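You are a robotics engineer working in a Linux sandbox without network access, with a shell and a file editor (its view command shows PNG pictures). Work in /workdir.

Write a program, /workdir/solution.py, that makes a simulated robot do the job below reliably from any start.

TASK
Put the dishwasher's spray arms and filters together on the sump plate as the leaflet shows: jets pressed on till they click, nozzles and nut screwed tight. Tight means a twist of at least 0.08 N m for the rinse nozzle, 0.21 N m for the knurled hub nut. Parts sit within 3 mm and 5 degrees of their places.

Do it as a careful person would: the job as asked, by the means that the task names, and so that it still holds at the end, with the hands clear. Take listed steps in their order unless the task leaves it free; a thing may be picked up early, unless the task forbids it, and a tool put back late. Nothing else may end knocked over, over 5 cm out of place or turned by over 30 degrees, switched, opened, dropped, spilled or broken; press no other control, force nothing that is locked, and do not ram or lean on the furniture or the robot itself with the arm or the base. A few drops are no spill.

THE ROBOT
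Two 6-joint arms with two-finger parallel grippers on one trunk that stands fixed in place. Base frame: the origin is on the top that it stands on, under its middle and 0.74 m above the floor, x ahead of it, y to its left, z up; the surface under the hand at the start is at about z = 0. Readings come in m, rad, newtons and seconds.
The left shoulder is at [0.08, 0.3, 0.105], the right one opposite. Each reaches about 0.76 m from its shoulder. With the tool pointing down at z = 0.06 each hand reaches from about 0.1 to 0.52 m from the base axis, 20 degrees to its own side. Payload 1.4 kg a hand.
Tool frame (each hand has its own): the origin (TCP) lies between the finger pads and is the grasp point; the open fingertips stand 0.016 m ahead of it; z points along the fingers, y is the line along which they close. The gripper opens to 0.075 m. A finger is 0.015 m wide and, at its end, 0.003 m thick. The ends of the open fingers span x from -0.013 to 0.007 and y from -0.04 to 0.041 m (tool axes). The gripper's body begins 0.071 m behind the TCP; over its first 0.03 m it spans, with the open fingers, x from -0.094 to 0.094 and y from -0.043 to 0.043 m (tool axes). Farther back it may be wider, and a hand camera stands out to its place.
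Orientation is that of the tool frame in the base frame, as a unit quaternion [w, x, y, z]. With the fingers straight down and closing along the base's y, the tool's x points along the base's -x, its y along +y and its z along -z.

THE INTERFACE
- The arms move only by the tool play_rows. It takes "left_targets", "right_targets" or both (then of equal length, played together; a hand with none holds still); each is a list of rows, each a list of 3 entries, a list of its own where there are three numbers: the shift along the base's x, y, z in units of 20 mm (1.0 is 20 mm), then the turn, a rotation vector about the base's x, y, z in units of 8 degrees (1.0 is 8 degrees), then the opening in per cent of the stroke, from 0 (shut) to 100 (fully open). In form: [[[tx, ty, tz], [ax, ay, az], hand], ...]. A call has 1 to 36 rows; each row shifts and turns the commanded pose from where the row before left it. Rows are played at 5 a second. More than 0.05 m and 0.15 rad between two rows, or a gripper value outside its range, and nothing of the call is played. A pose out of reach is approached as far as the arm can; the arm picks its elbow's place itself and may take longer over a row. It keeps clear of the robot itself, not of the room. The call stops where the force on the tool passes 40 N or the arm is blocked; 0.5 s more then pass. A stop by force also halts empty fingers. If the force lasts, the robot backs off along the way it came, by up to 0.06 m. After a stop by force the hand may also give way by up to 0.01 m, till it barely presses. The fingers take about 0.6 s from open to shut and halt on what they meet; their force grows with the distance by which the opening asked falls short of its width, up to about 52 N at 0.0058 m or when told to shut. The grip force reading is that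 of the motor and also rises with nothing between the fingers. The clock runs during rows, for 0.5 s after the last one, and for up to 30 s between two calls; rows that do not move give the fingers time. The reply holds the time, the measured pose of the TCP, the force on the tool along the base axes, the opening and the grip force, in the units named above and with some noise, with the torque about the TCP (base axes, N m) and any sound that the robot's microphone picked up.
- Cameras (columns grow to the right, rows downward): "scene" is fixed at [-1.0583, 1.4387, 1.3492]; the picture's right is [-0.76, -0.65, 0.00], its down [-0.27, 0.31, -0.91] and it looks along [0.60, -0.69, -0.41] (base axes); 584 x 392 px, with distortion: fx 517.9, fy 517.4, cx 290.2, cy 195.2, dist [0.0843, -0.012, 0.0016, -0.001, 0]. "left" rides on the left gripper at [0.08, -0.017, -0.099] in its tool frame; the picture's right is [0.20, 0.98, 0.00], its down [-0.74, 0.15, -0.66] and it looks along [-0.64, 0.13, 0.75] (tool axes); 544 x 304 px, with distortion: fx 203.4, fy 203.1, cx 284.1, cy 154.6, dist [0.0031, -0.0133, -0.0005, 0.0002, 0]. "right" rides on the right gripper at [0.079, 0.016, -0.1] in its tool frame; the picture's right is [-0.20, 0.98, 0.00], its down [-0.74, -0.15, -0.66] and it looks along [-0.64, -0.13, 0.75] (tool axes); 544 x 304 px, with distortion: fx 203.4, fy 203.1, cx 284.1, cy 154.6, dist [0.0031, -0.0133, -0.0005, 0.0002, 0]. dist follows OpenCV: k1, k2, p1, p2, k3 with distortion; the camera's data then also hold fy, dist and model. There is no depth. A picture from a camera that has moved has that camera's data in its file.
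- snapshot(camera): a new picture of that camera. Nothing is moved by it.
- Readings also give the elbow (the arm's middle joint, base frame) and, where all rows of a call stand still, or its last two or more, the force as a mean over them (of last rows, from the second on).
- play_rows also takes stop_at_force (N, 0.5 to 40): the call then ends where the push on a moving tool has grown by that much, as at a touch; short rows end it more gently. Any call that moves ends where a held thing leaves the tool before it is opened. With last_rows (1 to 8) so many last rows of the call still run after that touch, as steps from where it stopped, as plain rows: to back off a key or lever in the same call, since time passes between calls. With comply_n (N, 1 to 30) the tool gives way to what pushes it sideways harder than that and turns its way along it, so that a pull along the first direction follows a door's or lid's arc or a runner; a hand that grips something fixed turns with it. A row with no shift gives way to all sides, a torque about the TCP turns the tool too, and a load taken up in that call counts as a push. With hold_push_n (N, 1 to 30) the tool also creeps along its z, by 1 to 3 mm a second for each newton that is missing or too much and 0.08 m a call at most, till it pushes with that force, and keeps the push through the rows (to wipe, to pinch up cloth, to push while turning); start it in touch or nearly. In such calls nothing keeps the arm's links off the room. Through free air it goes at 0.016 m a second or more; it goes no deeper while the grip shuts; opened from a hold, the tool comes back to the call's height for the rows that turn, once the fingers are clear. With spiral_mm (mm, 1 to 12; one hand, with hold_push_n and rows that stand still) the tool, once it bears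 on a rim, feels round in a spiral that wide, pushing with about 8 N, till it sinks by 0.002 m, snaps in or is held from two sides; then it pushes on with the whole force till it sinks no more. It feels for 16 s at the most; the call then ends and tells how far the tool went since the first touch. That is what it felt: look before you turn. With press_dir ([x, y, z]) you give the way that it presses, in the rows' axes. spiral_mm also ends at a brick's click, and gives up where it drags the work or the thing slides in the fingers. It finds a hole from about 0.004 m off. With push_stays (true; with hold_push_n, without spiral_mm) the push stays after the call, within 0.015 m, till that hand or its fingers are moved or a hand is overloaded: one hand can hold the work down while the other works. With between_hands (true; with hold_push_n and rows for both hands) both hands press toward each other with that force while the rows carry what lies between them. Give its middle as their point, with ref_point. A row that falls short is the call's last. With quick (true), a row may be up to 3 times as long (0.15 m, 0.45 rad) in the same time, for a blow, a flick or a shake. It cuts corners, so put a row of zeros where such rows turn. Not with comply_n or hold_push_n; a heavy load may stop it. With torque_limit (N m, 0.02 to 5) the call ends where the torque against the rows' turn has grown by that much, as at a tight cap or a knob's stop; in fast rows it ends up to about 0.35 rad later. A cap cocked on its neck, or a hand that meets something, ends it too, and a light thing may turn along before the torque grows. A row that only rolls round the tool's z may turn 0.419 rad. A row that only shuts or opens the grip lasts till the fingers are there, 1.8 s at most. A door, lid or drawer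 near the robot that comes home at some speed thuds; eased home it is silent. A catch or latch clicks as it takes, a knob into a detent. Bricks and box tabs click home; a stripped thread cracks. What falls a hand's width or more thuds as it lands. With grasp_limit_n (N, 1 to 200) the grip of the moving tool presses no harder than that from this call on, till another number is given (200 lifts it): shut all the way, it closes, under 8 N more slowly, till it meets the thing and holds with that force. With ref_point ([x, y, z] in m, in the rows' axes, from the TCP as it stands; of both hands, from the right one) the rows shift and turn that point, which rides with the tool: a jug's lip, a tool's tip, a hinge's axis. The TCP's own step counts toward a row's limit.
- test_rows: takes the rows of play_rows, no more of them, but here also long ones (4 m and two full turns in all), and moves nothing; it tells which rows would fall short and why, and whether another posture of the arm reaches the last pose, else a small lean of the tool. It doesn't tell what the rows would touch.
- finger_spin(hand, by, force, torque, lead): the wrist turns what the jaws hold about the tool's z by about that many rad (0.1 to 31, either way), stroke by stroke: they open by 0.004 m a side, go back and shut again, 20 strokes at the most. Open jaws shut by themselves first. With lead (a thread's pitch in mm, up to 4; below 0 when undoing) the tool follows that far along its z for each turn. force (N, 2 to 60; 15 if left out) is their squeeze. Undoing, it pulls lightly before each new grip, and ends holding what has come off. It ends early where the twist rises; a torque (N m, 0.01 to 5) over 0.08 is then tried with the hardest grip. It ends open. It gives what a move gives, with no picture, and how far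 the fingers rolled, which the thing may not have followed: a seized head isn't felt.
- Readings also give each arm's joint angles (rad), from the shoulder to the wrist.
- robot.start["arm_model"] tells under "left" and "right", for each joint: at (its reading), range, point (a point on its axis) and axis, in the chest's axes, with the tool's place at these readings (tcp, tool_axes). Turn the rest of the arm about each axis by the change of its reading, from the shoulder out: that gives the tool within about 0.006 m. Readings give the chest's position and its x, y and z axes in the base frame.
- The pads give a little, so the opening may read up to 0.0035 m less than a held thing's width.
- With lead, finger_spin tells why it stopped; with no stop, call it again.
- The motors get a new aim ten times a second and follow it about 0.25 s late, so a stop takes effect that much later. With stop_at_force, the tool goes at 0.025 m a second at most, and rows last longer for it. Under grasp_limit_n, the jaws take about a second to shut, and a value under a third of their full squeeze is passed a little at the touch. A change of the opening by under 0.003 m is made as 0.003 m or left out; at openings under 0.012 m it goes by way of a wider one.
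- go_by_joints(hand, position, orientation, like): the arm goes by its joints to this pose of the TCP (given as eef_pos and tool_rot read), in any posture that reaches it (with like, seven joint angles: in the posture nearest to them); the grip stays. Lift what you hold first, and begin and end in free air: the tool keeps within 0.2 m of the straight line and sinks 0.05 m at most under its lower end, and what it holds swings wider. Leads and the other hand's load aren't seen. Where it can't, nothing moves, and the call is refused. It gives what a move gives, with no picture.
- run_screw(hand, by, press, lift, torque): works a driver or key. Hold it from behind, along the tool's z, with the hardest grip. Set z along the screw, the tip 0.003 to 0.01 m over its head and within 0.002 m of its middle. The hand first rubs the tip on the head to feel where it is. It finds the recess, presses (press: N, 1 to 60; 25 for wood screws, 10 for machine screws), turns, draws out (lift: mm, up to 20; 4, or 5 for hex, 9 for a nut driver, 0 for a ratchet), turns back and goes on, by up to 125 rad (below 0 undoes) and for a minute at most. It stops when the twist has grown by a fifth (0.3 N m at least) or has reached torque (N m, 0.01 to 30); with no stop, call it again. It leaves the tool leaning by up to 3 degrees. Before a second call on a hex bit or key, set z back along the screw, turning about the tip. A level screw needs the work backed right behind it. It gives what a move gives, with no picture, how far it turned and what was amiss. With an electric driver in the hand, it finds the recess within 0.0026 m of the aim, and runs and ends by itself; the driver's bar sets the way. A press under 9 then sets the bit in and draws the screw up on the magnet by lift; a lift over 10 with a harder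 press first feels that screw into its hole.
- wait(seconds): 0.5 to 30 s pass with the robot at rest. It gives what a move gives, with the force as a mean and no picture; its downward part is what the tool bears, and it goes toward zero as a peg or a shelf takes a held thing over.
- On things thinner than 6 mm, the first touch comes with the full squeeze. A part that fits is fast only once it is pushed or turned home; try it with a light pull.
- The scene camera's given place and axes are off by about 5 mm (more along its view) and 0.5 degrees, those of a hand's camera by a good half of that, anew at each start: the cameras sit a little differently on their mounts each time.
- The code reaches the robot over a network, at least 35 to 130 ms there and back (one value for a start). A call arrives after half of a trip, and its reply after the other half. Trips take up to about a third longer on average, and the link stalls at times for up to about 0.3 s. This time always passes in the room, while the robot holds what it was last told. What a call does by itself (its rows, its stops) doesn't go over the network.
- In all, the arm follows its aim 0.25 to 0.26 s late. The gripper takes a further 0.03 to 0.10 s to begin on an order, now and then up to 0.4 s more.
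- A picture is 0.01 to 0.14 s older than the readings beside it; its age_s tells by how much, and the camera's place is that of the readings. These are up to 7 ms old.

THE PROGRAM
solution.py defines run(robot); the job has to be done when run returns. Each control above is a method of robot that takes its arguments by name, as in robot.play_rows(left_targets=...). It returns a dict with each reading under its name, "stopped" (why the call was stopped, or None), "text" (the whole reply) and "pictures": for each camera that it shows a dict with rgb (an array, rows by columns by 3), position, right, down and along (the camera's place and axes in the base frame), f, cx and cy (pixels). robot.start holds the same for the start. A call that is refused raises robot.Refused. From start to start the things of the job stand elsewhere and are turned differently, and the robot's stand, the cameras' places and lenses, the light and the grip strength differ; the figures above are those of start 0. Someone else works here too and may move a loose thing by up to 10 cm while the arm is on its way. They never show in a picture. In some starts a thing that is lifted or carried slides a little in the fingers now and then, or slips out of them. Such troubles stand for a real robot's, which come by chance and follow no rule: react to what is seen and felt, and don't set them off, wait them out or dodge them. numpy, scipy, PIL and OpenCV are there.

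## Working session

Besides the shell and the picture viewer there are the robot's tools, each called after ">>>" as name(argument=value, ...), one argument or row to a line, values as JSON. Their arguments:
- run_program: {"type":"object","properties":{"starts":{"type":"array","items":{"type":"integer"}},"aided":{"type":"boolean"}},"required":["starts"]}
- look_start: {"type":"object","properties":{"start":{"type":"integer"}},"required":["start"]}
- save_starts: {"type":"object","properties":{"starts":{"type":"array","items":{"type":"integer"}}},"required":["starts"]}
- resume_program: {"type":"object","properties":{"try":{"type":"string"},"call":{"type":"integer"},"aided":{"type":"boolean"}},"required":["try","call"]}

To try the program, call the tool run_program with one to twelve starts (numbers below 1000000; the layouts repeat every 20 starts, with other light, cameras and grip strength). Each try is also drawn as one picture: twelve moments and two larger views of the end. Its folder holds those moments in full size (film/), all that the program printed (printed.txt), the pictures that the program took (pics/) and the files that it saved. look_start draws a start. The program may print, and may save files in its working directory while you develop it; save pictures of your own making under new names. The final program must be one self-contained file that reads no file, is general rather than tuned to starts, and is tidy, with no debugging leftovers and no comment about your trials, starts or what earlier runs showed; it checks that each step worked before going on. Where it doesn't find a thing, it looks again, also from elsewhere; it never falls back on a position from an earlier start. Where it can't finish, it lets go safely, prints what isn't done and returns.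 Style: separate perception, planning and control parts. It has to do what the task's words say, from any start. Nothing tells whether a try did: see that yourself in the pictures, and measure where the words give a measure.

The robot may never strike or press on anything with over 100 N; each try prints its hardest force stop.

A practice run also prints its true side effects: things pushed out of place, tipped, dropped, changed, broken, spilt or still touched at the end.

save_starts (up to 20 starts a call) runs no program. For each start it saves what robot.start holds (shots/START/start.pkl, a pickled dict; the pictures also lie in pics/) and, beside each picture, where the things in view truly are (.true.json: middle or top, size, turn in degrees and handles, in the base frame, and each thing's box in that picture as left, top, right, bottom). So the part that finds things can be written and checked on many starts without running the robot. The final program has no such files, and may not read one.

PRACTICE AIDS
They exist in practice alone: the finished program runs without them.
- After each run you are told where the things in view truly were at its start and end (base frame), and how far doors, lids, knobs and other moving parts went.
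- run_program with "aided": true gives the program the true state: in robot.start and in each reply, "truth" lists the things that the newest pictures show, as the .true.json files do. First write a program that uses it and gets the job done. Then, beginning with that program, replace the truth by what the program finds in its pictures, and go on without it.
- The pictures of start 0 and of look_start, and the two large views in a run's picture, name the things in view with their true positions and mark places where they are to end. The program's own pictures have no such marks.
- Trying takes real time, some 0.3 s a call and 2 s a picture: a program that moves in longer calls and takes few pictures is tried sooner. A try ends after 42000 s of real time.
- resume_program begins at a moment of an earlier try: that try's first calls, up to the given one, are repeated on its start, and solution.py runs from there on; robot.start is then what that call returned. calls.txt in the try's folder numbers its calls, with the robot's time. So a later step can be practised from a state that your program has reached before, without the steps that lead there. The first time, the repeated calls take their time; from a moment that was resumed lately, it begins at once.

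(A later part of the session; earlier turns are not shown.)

>>> run_program(
  starts=[199,206,211,202,204],
)

```text
start 199: the program ran to its end; ended at 2088 s after 1226 calls; force stops 0; side effects: none; picture: runs/059_start199/film.png
truly, at the start (base frame, m): sump plate middle [0.32, -0.02, 0.07], turned -90.0 degrees; filter cup middle [0.45, 0.345, 0.025], turned -90.0 degrees; filter cup middle [0.445, -0.335, 0.025], turned -90.0 degrees; overflow pipe middle [0.445, -0.402, 0.051], turned -90.0 degrees; bearing bush middle [0.388, 0.368, 0.01], turned -90.0 degrees; wash arm middle [0.35, 0.228, 0.017], turned 0.0 degrees; spacer sleeve middle [0.388, 0.308, 0.016], turned -90.0 degrees; rinse arm middle [0.35, -0.265, 0.015], turned 0.0 degrees; top collar middle [0.36, -0.342, 0.008], turned -90.0 degrees; knurled hub nut middle [0.36, -0.404, 0.012], turned -90.0 degrees; wash jet middle [0.242, 0.37, 0.013], turned -90.0 degrees; wash jet middle [0.242, 0.315, 0.013], turned -90.0 degrees; wash jet middle [0.288, 0.37, 0.013], turned -90.0 degrees; wash jet middle [0.288, 0.315, 0.013], turned -90.0 degrees; wash jet middle [0.334, 0.37, 0.013], turned -90.0 degrees; wash jet middle [0.336, 0.34, 0.013], turned -93.0 degrees
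truly, at the end (base frame, m): sump plate middle [0.32, -0.02, 0.07], turned -90.0 degrees; filter cup middle [0.284, 0.052, 0.029], turned -102.0 degrees; filter cup middle [0.284, -0.092, 0.029], turned -89.0 degrees; overflow pipe middle [0.377, -0.152, 0.055], turned -50.0 degrees; wash arm middle [0.32, -0.021, 0.077], turned -91.0 degrees; spacer sleeve middle [0.32, -0.02, 0.094], turned -139.0 degrees; rinse arm middle [0.32, -0.019, 0.117], turned 35.0 degrees; top collar middle [0.319, -0.02, 0.125], turned -45.0 degrees; knurled hub nut middle [0.32, -0.02, 0.137], turned -9.0 degrees; wash jet middle [0.321, 0.09, 0.09], turned -158.0 degrees; wash jet middle [0.321, 0.024, 0.09], turned -152.0 degrees; wash jet middle [0.319, -0.132, 0.09], turned -171.0 degrees; wash jet middle [0.321, 0.057, 0.09], turned -130.0 degrees; rinse nozzle middle [0.367, 0.013, 0.128], turned 31.0 degrees; rinse nozzle middle [0.407, 0.041, 0.128], turned 33.0 degrees; rinse nozzle middle [0.232, -0.08, 0.128], turned -21.0 degrees
The rinse nozzle is tight at 0.20 N m.
The rinse nozzle is tight at 0.20 N m.
The rinse nozzle is tight at 0.21 N m.
The rinse nozzle is tight at 0.19 N m.
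The knurled hub nut is tight at 0.42 N m.
Everything is fitted.

start 206: the program ran to its end; ended at 2560 s after 1484 calls; force stops 0; side effects: none; picture: runs/059_start206/film.png
truly, at the start (base frame, m): sump plate middle [0.335, 0.023, 0.07], turned -91.0 degrees; filter cup middle [0.45, 0.395, 0.025], turned -90.0 degrees; filter cup middle [0.445, -0.285, 0.025], turned -90.0 degrees; overflow pipe middle [0.445, -0.352, 0.051], turned -90.0 degrees; bearing bush middle [0.388, 0.418, 0.01], turned -90.0 degrees; wash arm middle [0.35, 0.278, 0.017], turned 0.0 degrees; spacer sleeve middle [0.388, 0.358, 0.016], turned -90.0 degrees; rinse arm middle [0.35, -0.215, 0.015], turned 0.0 degrees; top collar middle [0.36, -0.292, 0.008], turned -90.0 degrees; knurled hub nut middle [0.36, -0.354, 0.012], turned -90.0 degrees; wash jet middle [0.242, 0.42, 0.013], turned -90.0 degrees; wash jet middle [0.242, 0.365, 0.013], turned -90.0 degrees; wash jet middle [0.288, 0.42, 0.013], turned -90.0 degrees; wash jet middle [0.288, 0.365, 0.013], turned -90.0 degrees; wash jet middle [0.334, 0.42, 0.013], turned -90.0 degrees; wash jet middle [0.334, 0.365, 0.013], turned -90.0 degrees
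truly, at the end (base frame, m): sump plate middle [0.335, 0.023, 0.07], turned -91.0 degrees; filter cup middle [0.302, 0.096, 0.029], turned -103.0 degrees; filter cup middle [0.297, -0.048, 0.029], turned -91.0 degrees; overflow pipe middle [0.389, -0.11, 0.055], turned -54.0 degrees; bearing bush middle [0.335, 0.023, 0.058], turned -159.0 degrees; wash arm middle [0.335, 0.023, 0.077], turned -92.0 degrees; spacer sleeve middle [0.335, 0.023, 0.094], turned -131.0 degrees; rinse arm middle [0.335, 0.023, 0.117], turned 33.0 degrees; top collar middle [0.336, 0.023, 0.125], turned -46.0 degrees; knurled hub nut middle [0.335, 0.023, 0.137], turned -17.0 degrees; wash jet middle [0.336, 0.068, 0.09], turned -156.0 degrees; wash jet middle [0.338, 0.134, 0.09], turned -143.0 degrees; wash jet middle [0.331, -0.088, 0.09], turned -176.0 degrees; wash jet middle [0.337, 0.101, 0.09], turned -159.0 degrees; wash jet middle [0.332, -0.055, 0.09], turned -149.0 degrees; rinse nozzle middle [0.384, 0.055, 0.128], turned 11.0 degrees
The rinse nozzle is tight at 0.21 N m.
The rinse nozzle is tight at 0.23 N m.
The rinse nozzle is tight at 0.21 N m.
Trying again, because the rinse nozzle is not where it was.
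Trying again, because no hand can bring the rinse nozzle to its seat.
Trying again, because there is no room to take the rinse nozzle.
Trying again, because there is no room to take the rinse nozzle.
Trying again, because no hand can bring the rinse nozzle to its seat.
The rinse nozzle is tight at 0.23 N m.
The knurled hub nut is tight at 0.36 N m.
Everything is fitted.

start 211: the program ran to its end; ended at 2178 s after 1340 calls; force stops 0; side effects: none; picture: runs/059_start211/film.png
truly, at the start (base frame, m): sump plate middle [0.333, -0.026, 0.07], turned -89.0 degrees; filter cup middle [0.457, 0.344, 0.025], turned -92.0 degrees; filter cup middle [0.431, -0.336, 0.025], turned -92.0 degrees; overflow pipe middle [0.429, -0.403, 0.051], turned -92.0 degrees; bearing bush middle [0.396, 0.369, 0.01], turned -92.0 degrees; wash arm middle [0.354, 0.23, 0.017], turned -2.0 degrees; spacer sleeve middle [0.369, 0.287, 0.016], turned 24.0 degrees; rinse arm middle [0.338, -0.263, 0.015], turned -2.0 degrees; top collar middle [0.346, -0.34, 0.008], turned -92.0 degrees; knurled hub nut middle [0.344, -0.402, 0.012], turned -92.0 degrees; wash jet middle [0.25, 0.375, 0.013], turned -92.0 degrees; wash jet middle [0.248, 0.32, 0.013], turned -92.0 degrees; wash jet middle [0.296, 0.374, 0.013], turned -92.0 degrees; wash jet middle [0.294, 0.319, 0.013], turned -92.0 degrees; wash jet middle [0.342, 0.372, 0.013], turned -92.0 degrees; wash jet middle [0.319, 0.288, 0.013], turned -168.0 degrees
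truly, at the end (base frame, m): sump plate middle [0.333, -0.026, 0.07], turned -89.0 degrees; filter cup middle [0.296, 0.045, 0.029], turned -102.0 degrees; filter cup middle [0.298, -0.099, 0.029], turned -89.0 degrees; overflow pipe middle [0.393, -0.157, 0.055], turned -66.0 degrees; wash arm middle [0.333, -0.026, 0.077], turned -90.0 degrees; spacer sleeve middle [0.333, -0.026, 0.094], turned -19.0 degrees; rinse arm middle [0.333, -0.026, 0.117], turned 35.0 degrees; top collar middle [0.332, -0.026, 0.125], turned -30.0 degrees; knurled hub nut middle [0.333, -0.026, 0.137], turned -21.0 degrees; wash jet middle [0.332, 0.085, 0.09], turned -166.0 degrees; wash jet middle [0.332, 0.052, 0.09], turned -173.0 degrees; wash jet middle [0.334, -0.137, 0.09], turned -171.0 degrees; wash jet middle [0.332, 0.019, 0.09], turned -133.0 degrees; wash jet middle [0.334, -0.104, 0.09], turned 139.0 degrees; rinse nozzle middle [0.381, 0.008, 0.128], turned 31.0 degrees; rinse nozzle middle [0.42, 0.035, 0.128], turned 32.0 degrees
Trying again, because the bearing bush does not sit right.
The rinse nozzle is tight at 0.20 N m.
The rinse nozzle is tight at 0.22 N m.
The rinse nozzle is tight at 0.30 N m.
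The rinse nozzle is tight at 0.19 N m.
The knurled hub nut is tight at 0.45 N m.
Everything is fitted.

start 202: the program ran to its end; ended at 2073 s after 1264 calls; force stops 0; side effects: none; picture: runs/059_start202/film.png
truly, at the start (base frame, m): sump plate middle [0.338, -0.08, 0.07], turned -95.0 degrees; filter cup middle [0.45, 0.295, 0.025], turned -90.0 degrees; filter cup middle [0.445, -0.385, 0.025], turned -90.0 degrees; overflow pipe middle [0.445, -0.452, 0.051], turned -90.0 degrees; bearing bush middle [0.388, 0.318, 0.01], turned -90.0 degrees; wash arm middle [0.35, 0.178, 0.017], turned 0.0 degrees; spacer sleeve middle [0.31, 0.223, 0.016], turned 85.0 degrees; rinse arm middle [0.35, -0.315, 0.015], turned 0.0 degrees; top collar middle [0.353, -0.372, 0.008], turned -25.0 degrees; knurled hub nut middle [0.36, -0.454, 0.012], turned -90.0 degrees; wash jet middle [0.288, 0.32, 0.013], turned -90.0 degrees; wash jet middle [0.334, 0.32, 0.013], turned -90.0 degrees; wash jet middle [0.339, 0.289, 0.013], turned 82.0 degrees; rinse nozzle middle [0.3, -0.392, 0.013], turned -90.0 degrees; rinse nozzle middle [0.3, -0.452, 0.013], turned -90.0 degrees; wash parts tray middle [0.35, 0.24, 0.006], turned -90.0 degrees
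truly, at the end (base frame, m): sump plate middle [0.338, -0.08, 0.07], turned -95.0 degrees; filter cup middle [0.296, -0.149, 0.029], turned -134.0 degrees; filter cup middle [0.308, -0.006, 0.029], turned -35.0 degrees; overflow pipe middle [0.383, -0.216, 0.055], turned -41.0 degrees; wash arm middle [0.338, -0.08, 0.077], turned -94.0 degrees; spacer sleeve middle [0.338, -0.081, 0.094], turned 65.0 degrees; rinse arm middle [0.338, -0.081, 0.117], turned 30.0 degrees; top collar middle [0.338, -0.081, 0.125], turned 31.0 degrees; knurled hub nut middle [0.338, -0.08, 0.137], turned -18.0 degrees; wash jet middle [0.343, -0.002, 0.09], turned -171.0 degrees; wash jet middle [0.331, -0.191, 0.09], turned -126.0 degrees; wash jet middle [0.341, -0.035, 0.09], turned -122.0 degrees; wash jet middle [0.345, 0.031, 0.09], turned -135.0 degrees; rinse nozzle middle [0.288, -0.11, 0.128], turned -31.0 degrees; rinse nozzle middle [0.246, -0.134, 0.128], turned 32.0 degrees; rinse nozzle middle [0.43, -0.028, 0.128], turned -40.0 degrees
The rinse nozzle is tight at 0.19 N m.
The rinse nozzle is tight at 0.37 N m.
The rinse nozzle is tight at 0.20 N m.
The rinse nozzle is tight at 0.31 N m.
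The knurled hub nut is tight at 0.35 N m.
Everything is fitted.

start 204: the program ran to its end; ended at 2112 s after 1228 calls; force stops 0; side effects: none; picture: runs/059_start204/film.png
truly, at the start (base frame, m): sump plate middle [0.326, -0.013, 0.07], turned -91.0 degrees; filter cup middle [0.45, 0.345, 0.025], turned -90.0 degrees; filter cup middle [0.445, -0.335, 0.025], turned -90.0 degrees; overflow pipe middle [0.445, -0.402, 0.051], turned -90.0 degrees; bearing bush middle [0.388, 0.368, 0.01], turned -90.0 degrees; wash arm middle [0.35, 0.228, 0.017], turned 0.0 degrees; spacer sleeve middle [0.388, 0.308, 0.016], turned -90.0 degrees; rinse arm middle [0.35, -0.265, 0.015], turned 0.0 degrees; top collar middle [0.36, -0.342, 0.008], turned -90.0 degrees; knurled hub nut middle [0.36, -0.404, 0.012], turned -90.0 degrees; wash jet middle [0.242, 0.37, 0.013], turned -90.0 degrees; wash jet middle [0.242, 0.315, 0.013], turned -90.0 degrees; wash jet middle [0.288, 0.37, 0.013], turned -90.0 degrees; wash jet middle [0.288, 0.315, 0.013], turned -90.0 degrees; wash jet middle [0.334, 0.37, 0.013], turned -90.0 degrees; wash jet middle [0.303, 0.274, 0.013], turned 51.0 degrees
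truly, at the end (base frame, m): sump plate middle [0.326, -0.013, 0.07], turned -91.0 degrees; filter cup middle [0.292, 0.06, 0.029], turned -93.0 degrees; filter cup middle [0.288, -0.084, 0.029], turned -82.0 degrees; overflow pipe middle [0.38, -0.146, 0.055], turned -38.0 degrees; wash arm middle [0.326, -0.014, 0.077], turned -92.0 degrees; spacer sleeve middle [0.326, -0.014, 0.094], turned -133.0 degrees; rinse arm middle [0.326, -0.014, 0.117], turned 34.0 degrees; top collar middle [0.326, -0.014, 0.125], turned -31.0 degrees; knurled hub nut middle [0.326, -0.013, 0.137], turned -8.0 degrees; wash jet middle [0.329, 0.064, 0.09], turned 175.0 degrees; wash jet middle [0.33, 0.097, 0.09], turned -168.0 degrees; wash jet middle [0.323, -0.125, 0.09], turned -171.0 degrees; wash jet middle [0.328, 0.031, 0.09], turned -130.0 degrees; wash jet middle [0.325, -0.059, 0.09], turned -163.0 degrees; wash jet middle [0.324, -0.092, 0.09], turned 14.0 degrees; rinse nozzle middle [0.374, 0.019, 0.128], turned 32.0 degrees
Trying again, because the filter cup is not where it was.
The rinse nozzle is tight at 0.19 N m.
The rinse nozzle is tight at 0.25 N m.
The rinse nozzle is tight at 0.24 N m.
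The rinse nozzle is tight at 0.21 N m.
The knurled hub nut is tight at 0.39 N m.
Everything is fitted.
```

```bash
cd /workdir && cmp solution.py tmp/final_v12.py && echo same && ls runs | tail -6 && for s in 199 206 211 202 204; do echo "== $s"; cat runs/059_start$s/printed.txt; ls runs/059_start$s; ls runs/059_start$s/pics | wc -l; done; cat tmp/ends.py; cat tmp/mont.py; cat tmp/zoom.py
```

```text
same
058_start198
059_start199
059_start202
059_start204
059_start206
059_start211
== 199
The rinse nozzle is tight at 0.20 N m.
The rinse nozzle is tight at 0.20 N m.
The rinse nozzle is tight at 0.21 N m.
The rinse nozzle is tight at 0.19 N m.
The knurled hub nut is tight at 0.42 N m.
Everything is fitted.
calls.txt
film
film.png
pics
printed.txt
solution.py
530
== 206
The rinse nozzle is tight at 0.21 N m.
The rinse nozzle is tight at 0.23 N m.
The rinse nozzle is tight at 0.21 N m.
Trying again, because the rinse nozzle is not where it was.
Trying again, because no hand can bring the rinse nozzle to its seat.
Trying again, because there is no room to take the rinse nozzle.
Trying again, because there is no room to take the rinse nozzle.
Trying again, because no hand can bring the rinse nozzle to its seat.
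The rinse nozzle is tight at 0.23 N m.
The knurled hub nut is tight at 0.36 N m.
Everything is fitted.
calls.txt
film
film.png
pics
printed.txt
solution.py
674
== 211
Trying again, because the bearing bush does not sit right.
The rinse nozzle is tight at 0.20 N m.
The rinse nozzle is tight at 0.22 N m.
The rinse nozzle is tight at 0.30 N m.
The rinse nozzle is tight at 0.19 N m.
The knurled hub nut is tight at 0.45 N m.
Everything is fitted.
calls.txt
film
film.png
pics
printed.txt
solution.py
562
== 202
The rinse nozzle is tight at 0.19 N m.
The rinse nozzle is tight at 0.37 N m.
The rinse nozzle is tight at 0.20 N m.
The rinse nozzle is tight at 0.31 N m.
The knurled hub nut is tight at 0.35 N m.
Everything is fitted.
calls.txt
film
film.png
pics
printed.txt
solution.py
542
== 204
Trying again, because the filter cup is not where it was.
The rinse nozzle is tight at 0.19 N m.
The rinse nozzle is tight at 0.25 N m.
The rinse nozzle is tight at 0.24 N m.
The rinse nozzle is tight at 0.21 N m.
The knurled hub nut is tight at 0.39 N m.
Everything is fitted.
calls.txt
film
film.png
pics
printed.txt
solution.py
532
import sys,cv2,glob,numpy as np,os
ims=[]
for run in sys.argv[1:]:
    for side in ('left','right'):
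        f=sorted(glob.glob('/workdir/runs/%s/pics/*_%s.png'%(run,side)),key=lambda p:int(os.path.basename(p).split('_')[0]))[-2 if side=='left' else -1]
        im=cv2.imread(f)[::-1,::-1].copy(); cv2.putText(im,run[9:]+' '+os.path.basename(f)[:-4],(5,20),0,.6,(0,0,255),2); ims.append(im)
c=4 if len(ims)>6 else 2
while len(ims)%c: ims.append(ims[0]*0)
cv2.imwrite('/workdir/tmp/g.png',np.vstack([np.hstack(ims[i:i+c]) for i in range(0,len(ims),c)]))
import sys,cv2,glob,numpy as np
run=sys.argv[1]; ims=[]
for n in sys.argv[3:]:
    f=glob.glob('/workdir/runs/%s/pics/%03d_[lr]*.png'%(run,int(n)))
    im=cv2.imread(f[0])[::-1,::-1].copy() if f else np.zeros((304,544,3),'u1')
    cv2.putText(im,n,(5,20),0,.7,(0,0,255),2); ims.append(im)
c=int(sys.argv[2])
while len(ims)%c: ims.append(ims[0]*0)
cv2.imwrite('/workdir/tmp/g.png',np.vstack([np.hstack(ims[i:i+c]) for i in range(0,len(ims),c)]))
import cv2,numpy as np,sys,glob
ims=[]
for n in sys.argv[3:]:
    im=cv2.imread(glob.glob('/workdir/runs/%s/pics/%s_[lr]*.png'%(sys.argv[1],n))[0])[::-1,::-1]
    im=cv2.resize(im[125:245,205:315],None,fx=3,fy=3,interpolation=cv2.INTER_CUBIC).copy(); cv2.putText(im,str(n),(5,25),0,.9,(0,0,255),2); ims.append(im)
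c=int(sys.argv[2])
while len(ims)%c: ims.append(ims[0]*0)
cv2.imwrite('/workdir/tmp/g.png',np.vstack([np.hstack(ims[i:i+c]) for i in range(0,len(ims),c)]))
```

View /workdir/runs/059_start206/film.png

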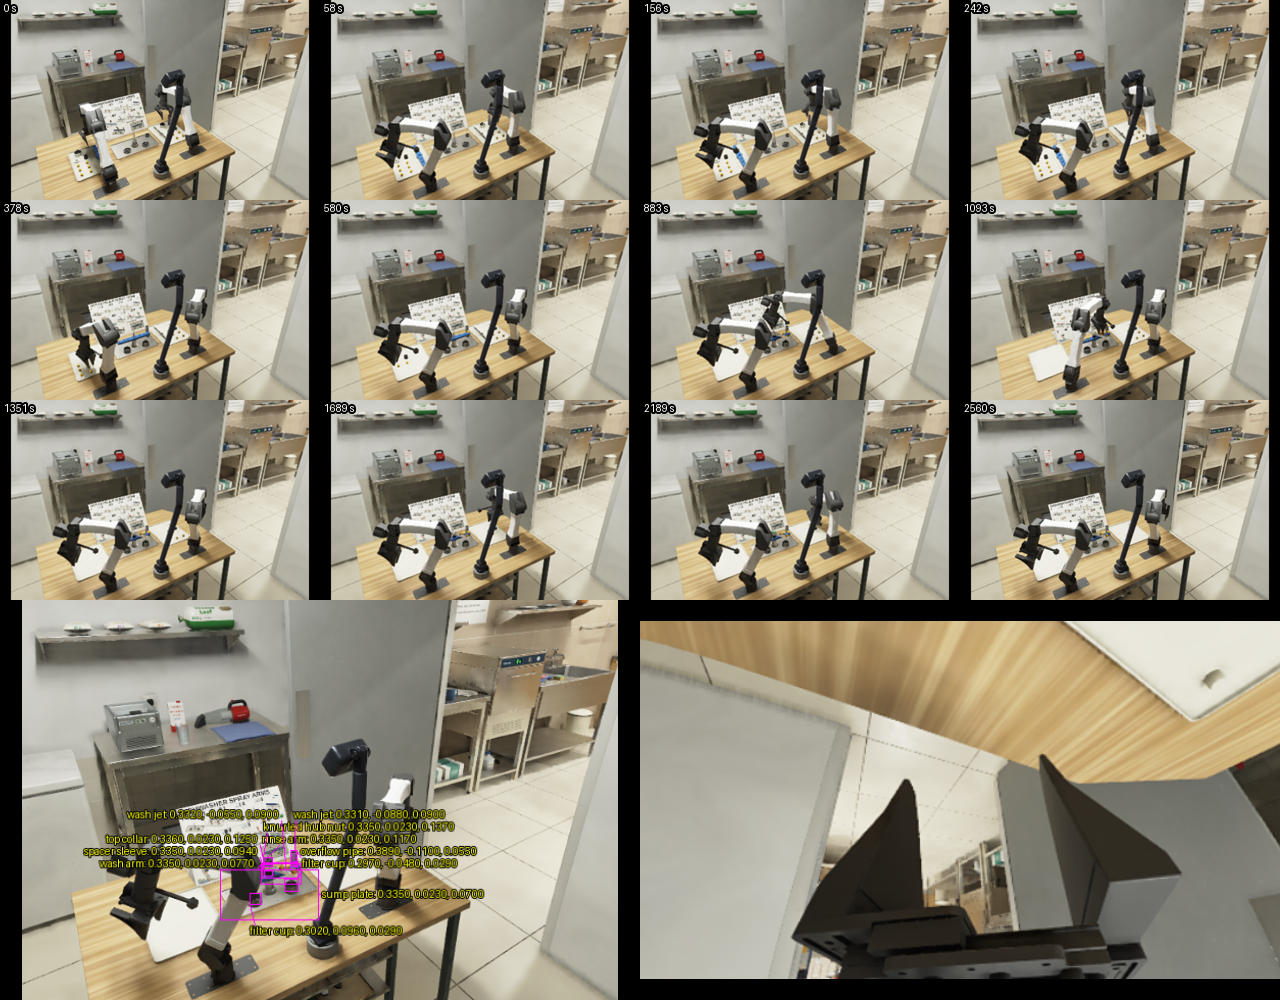

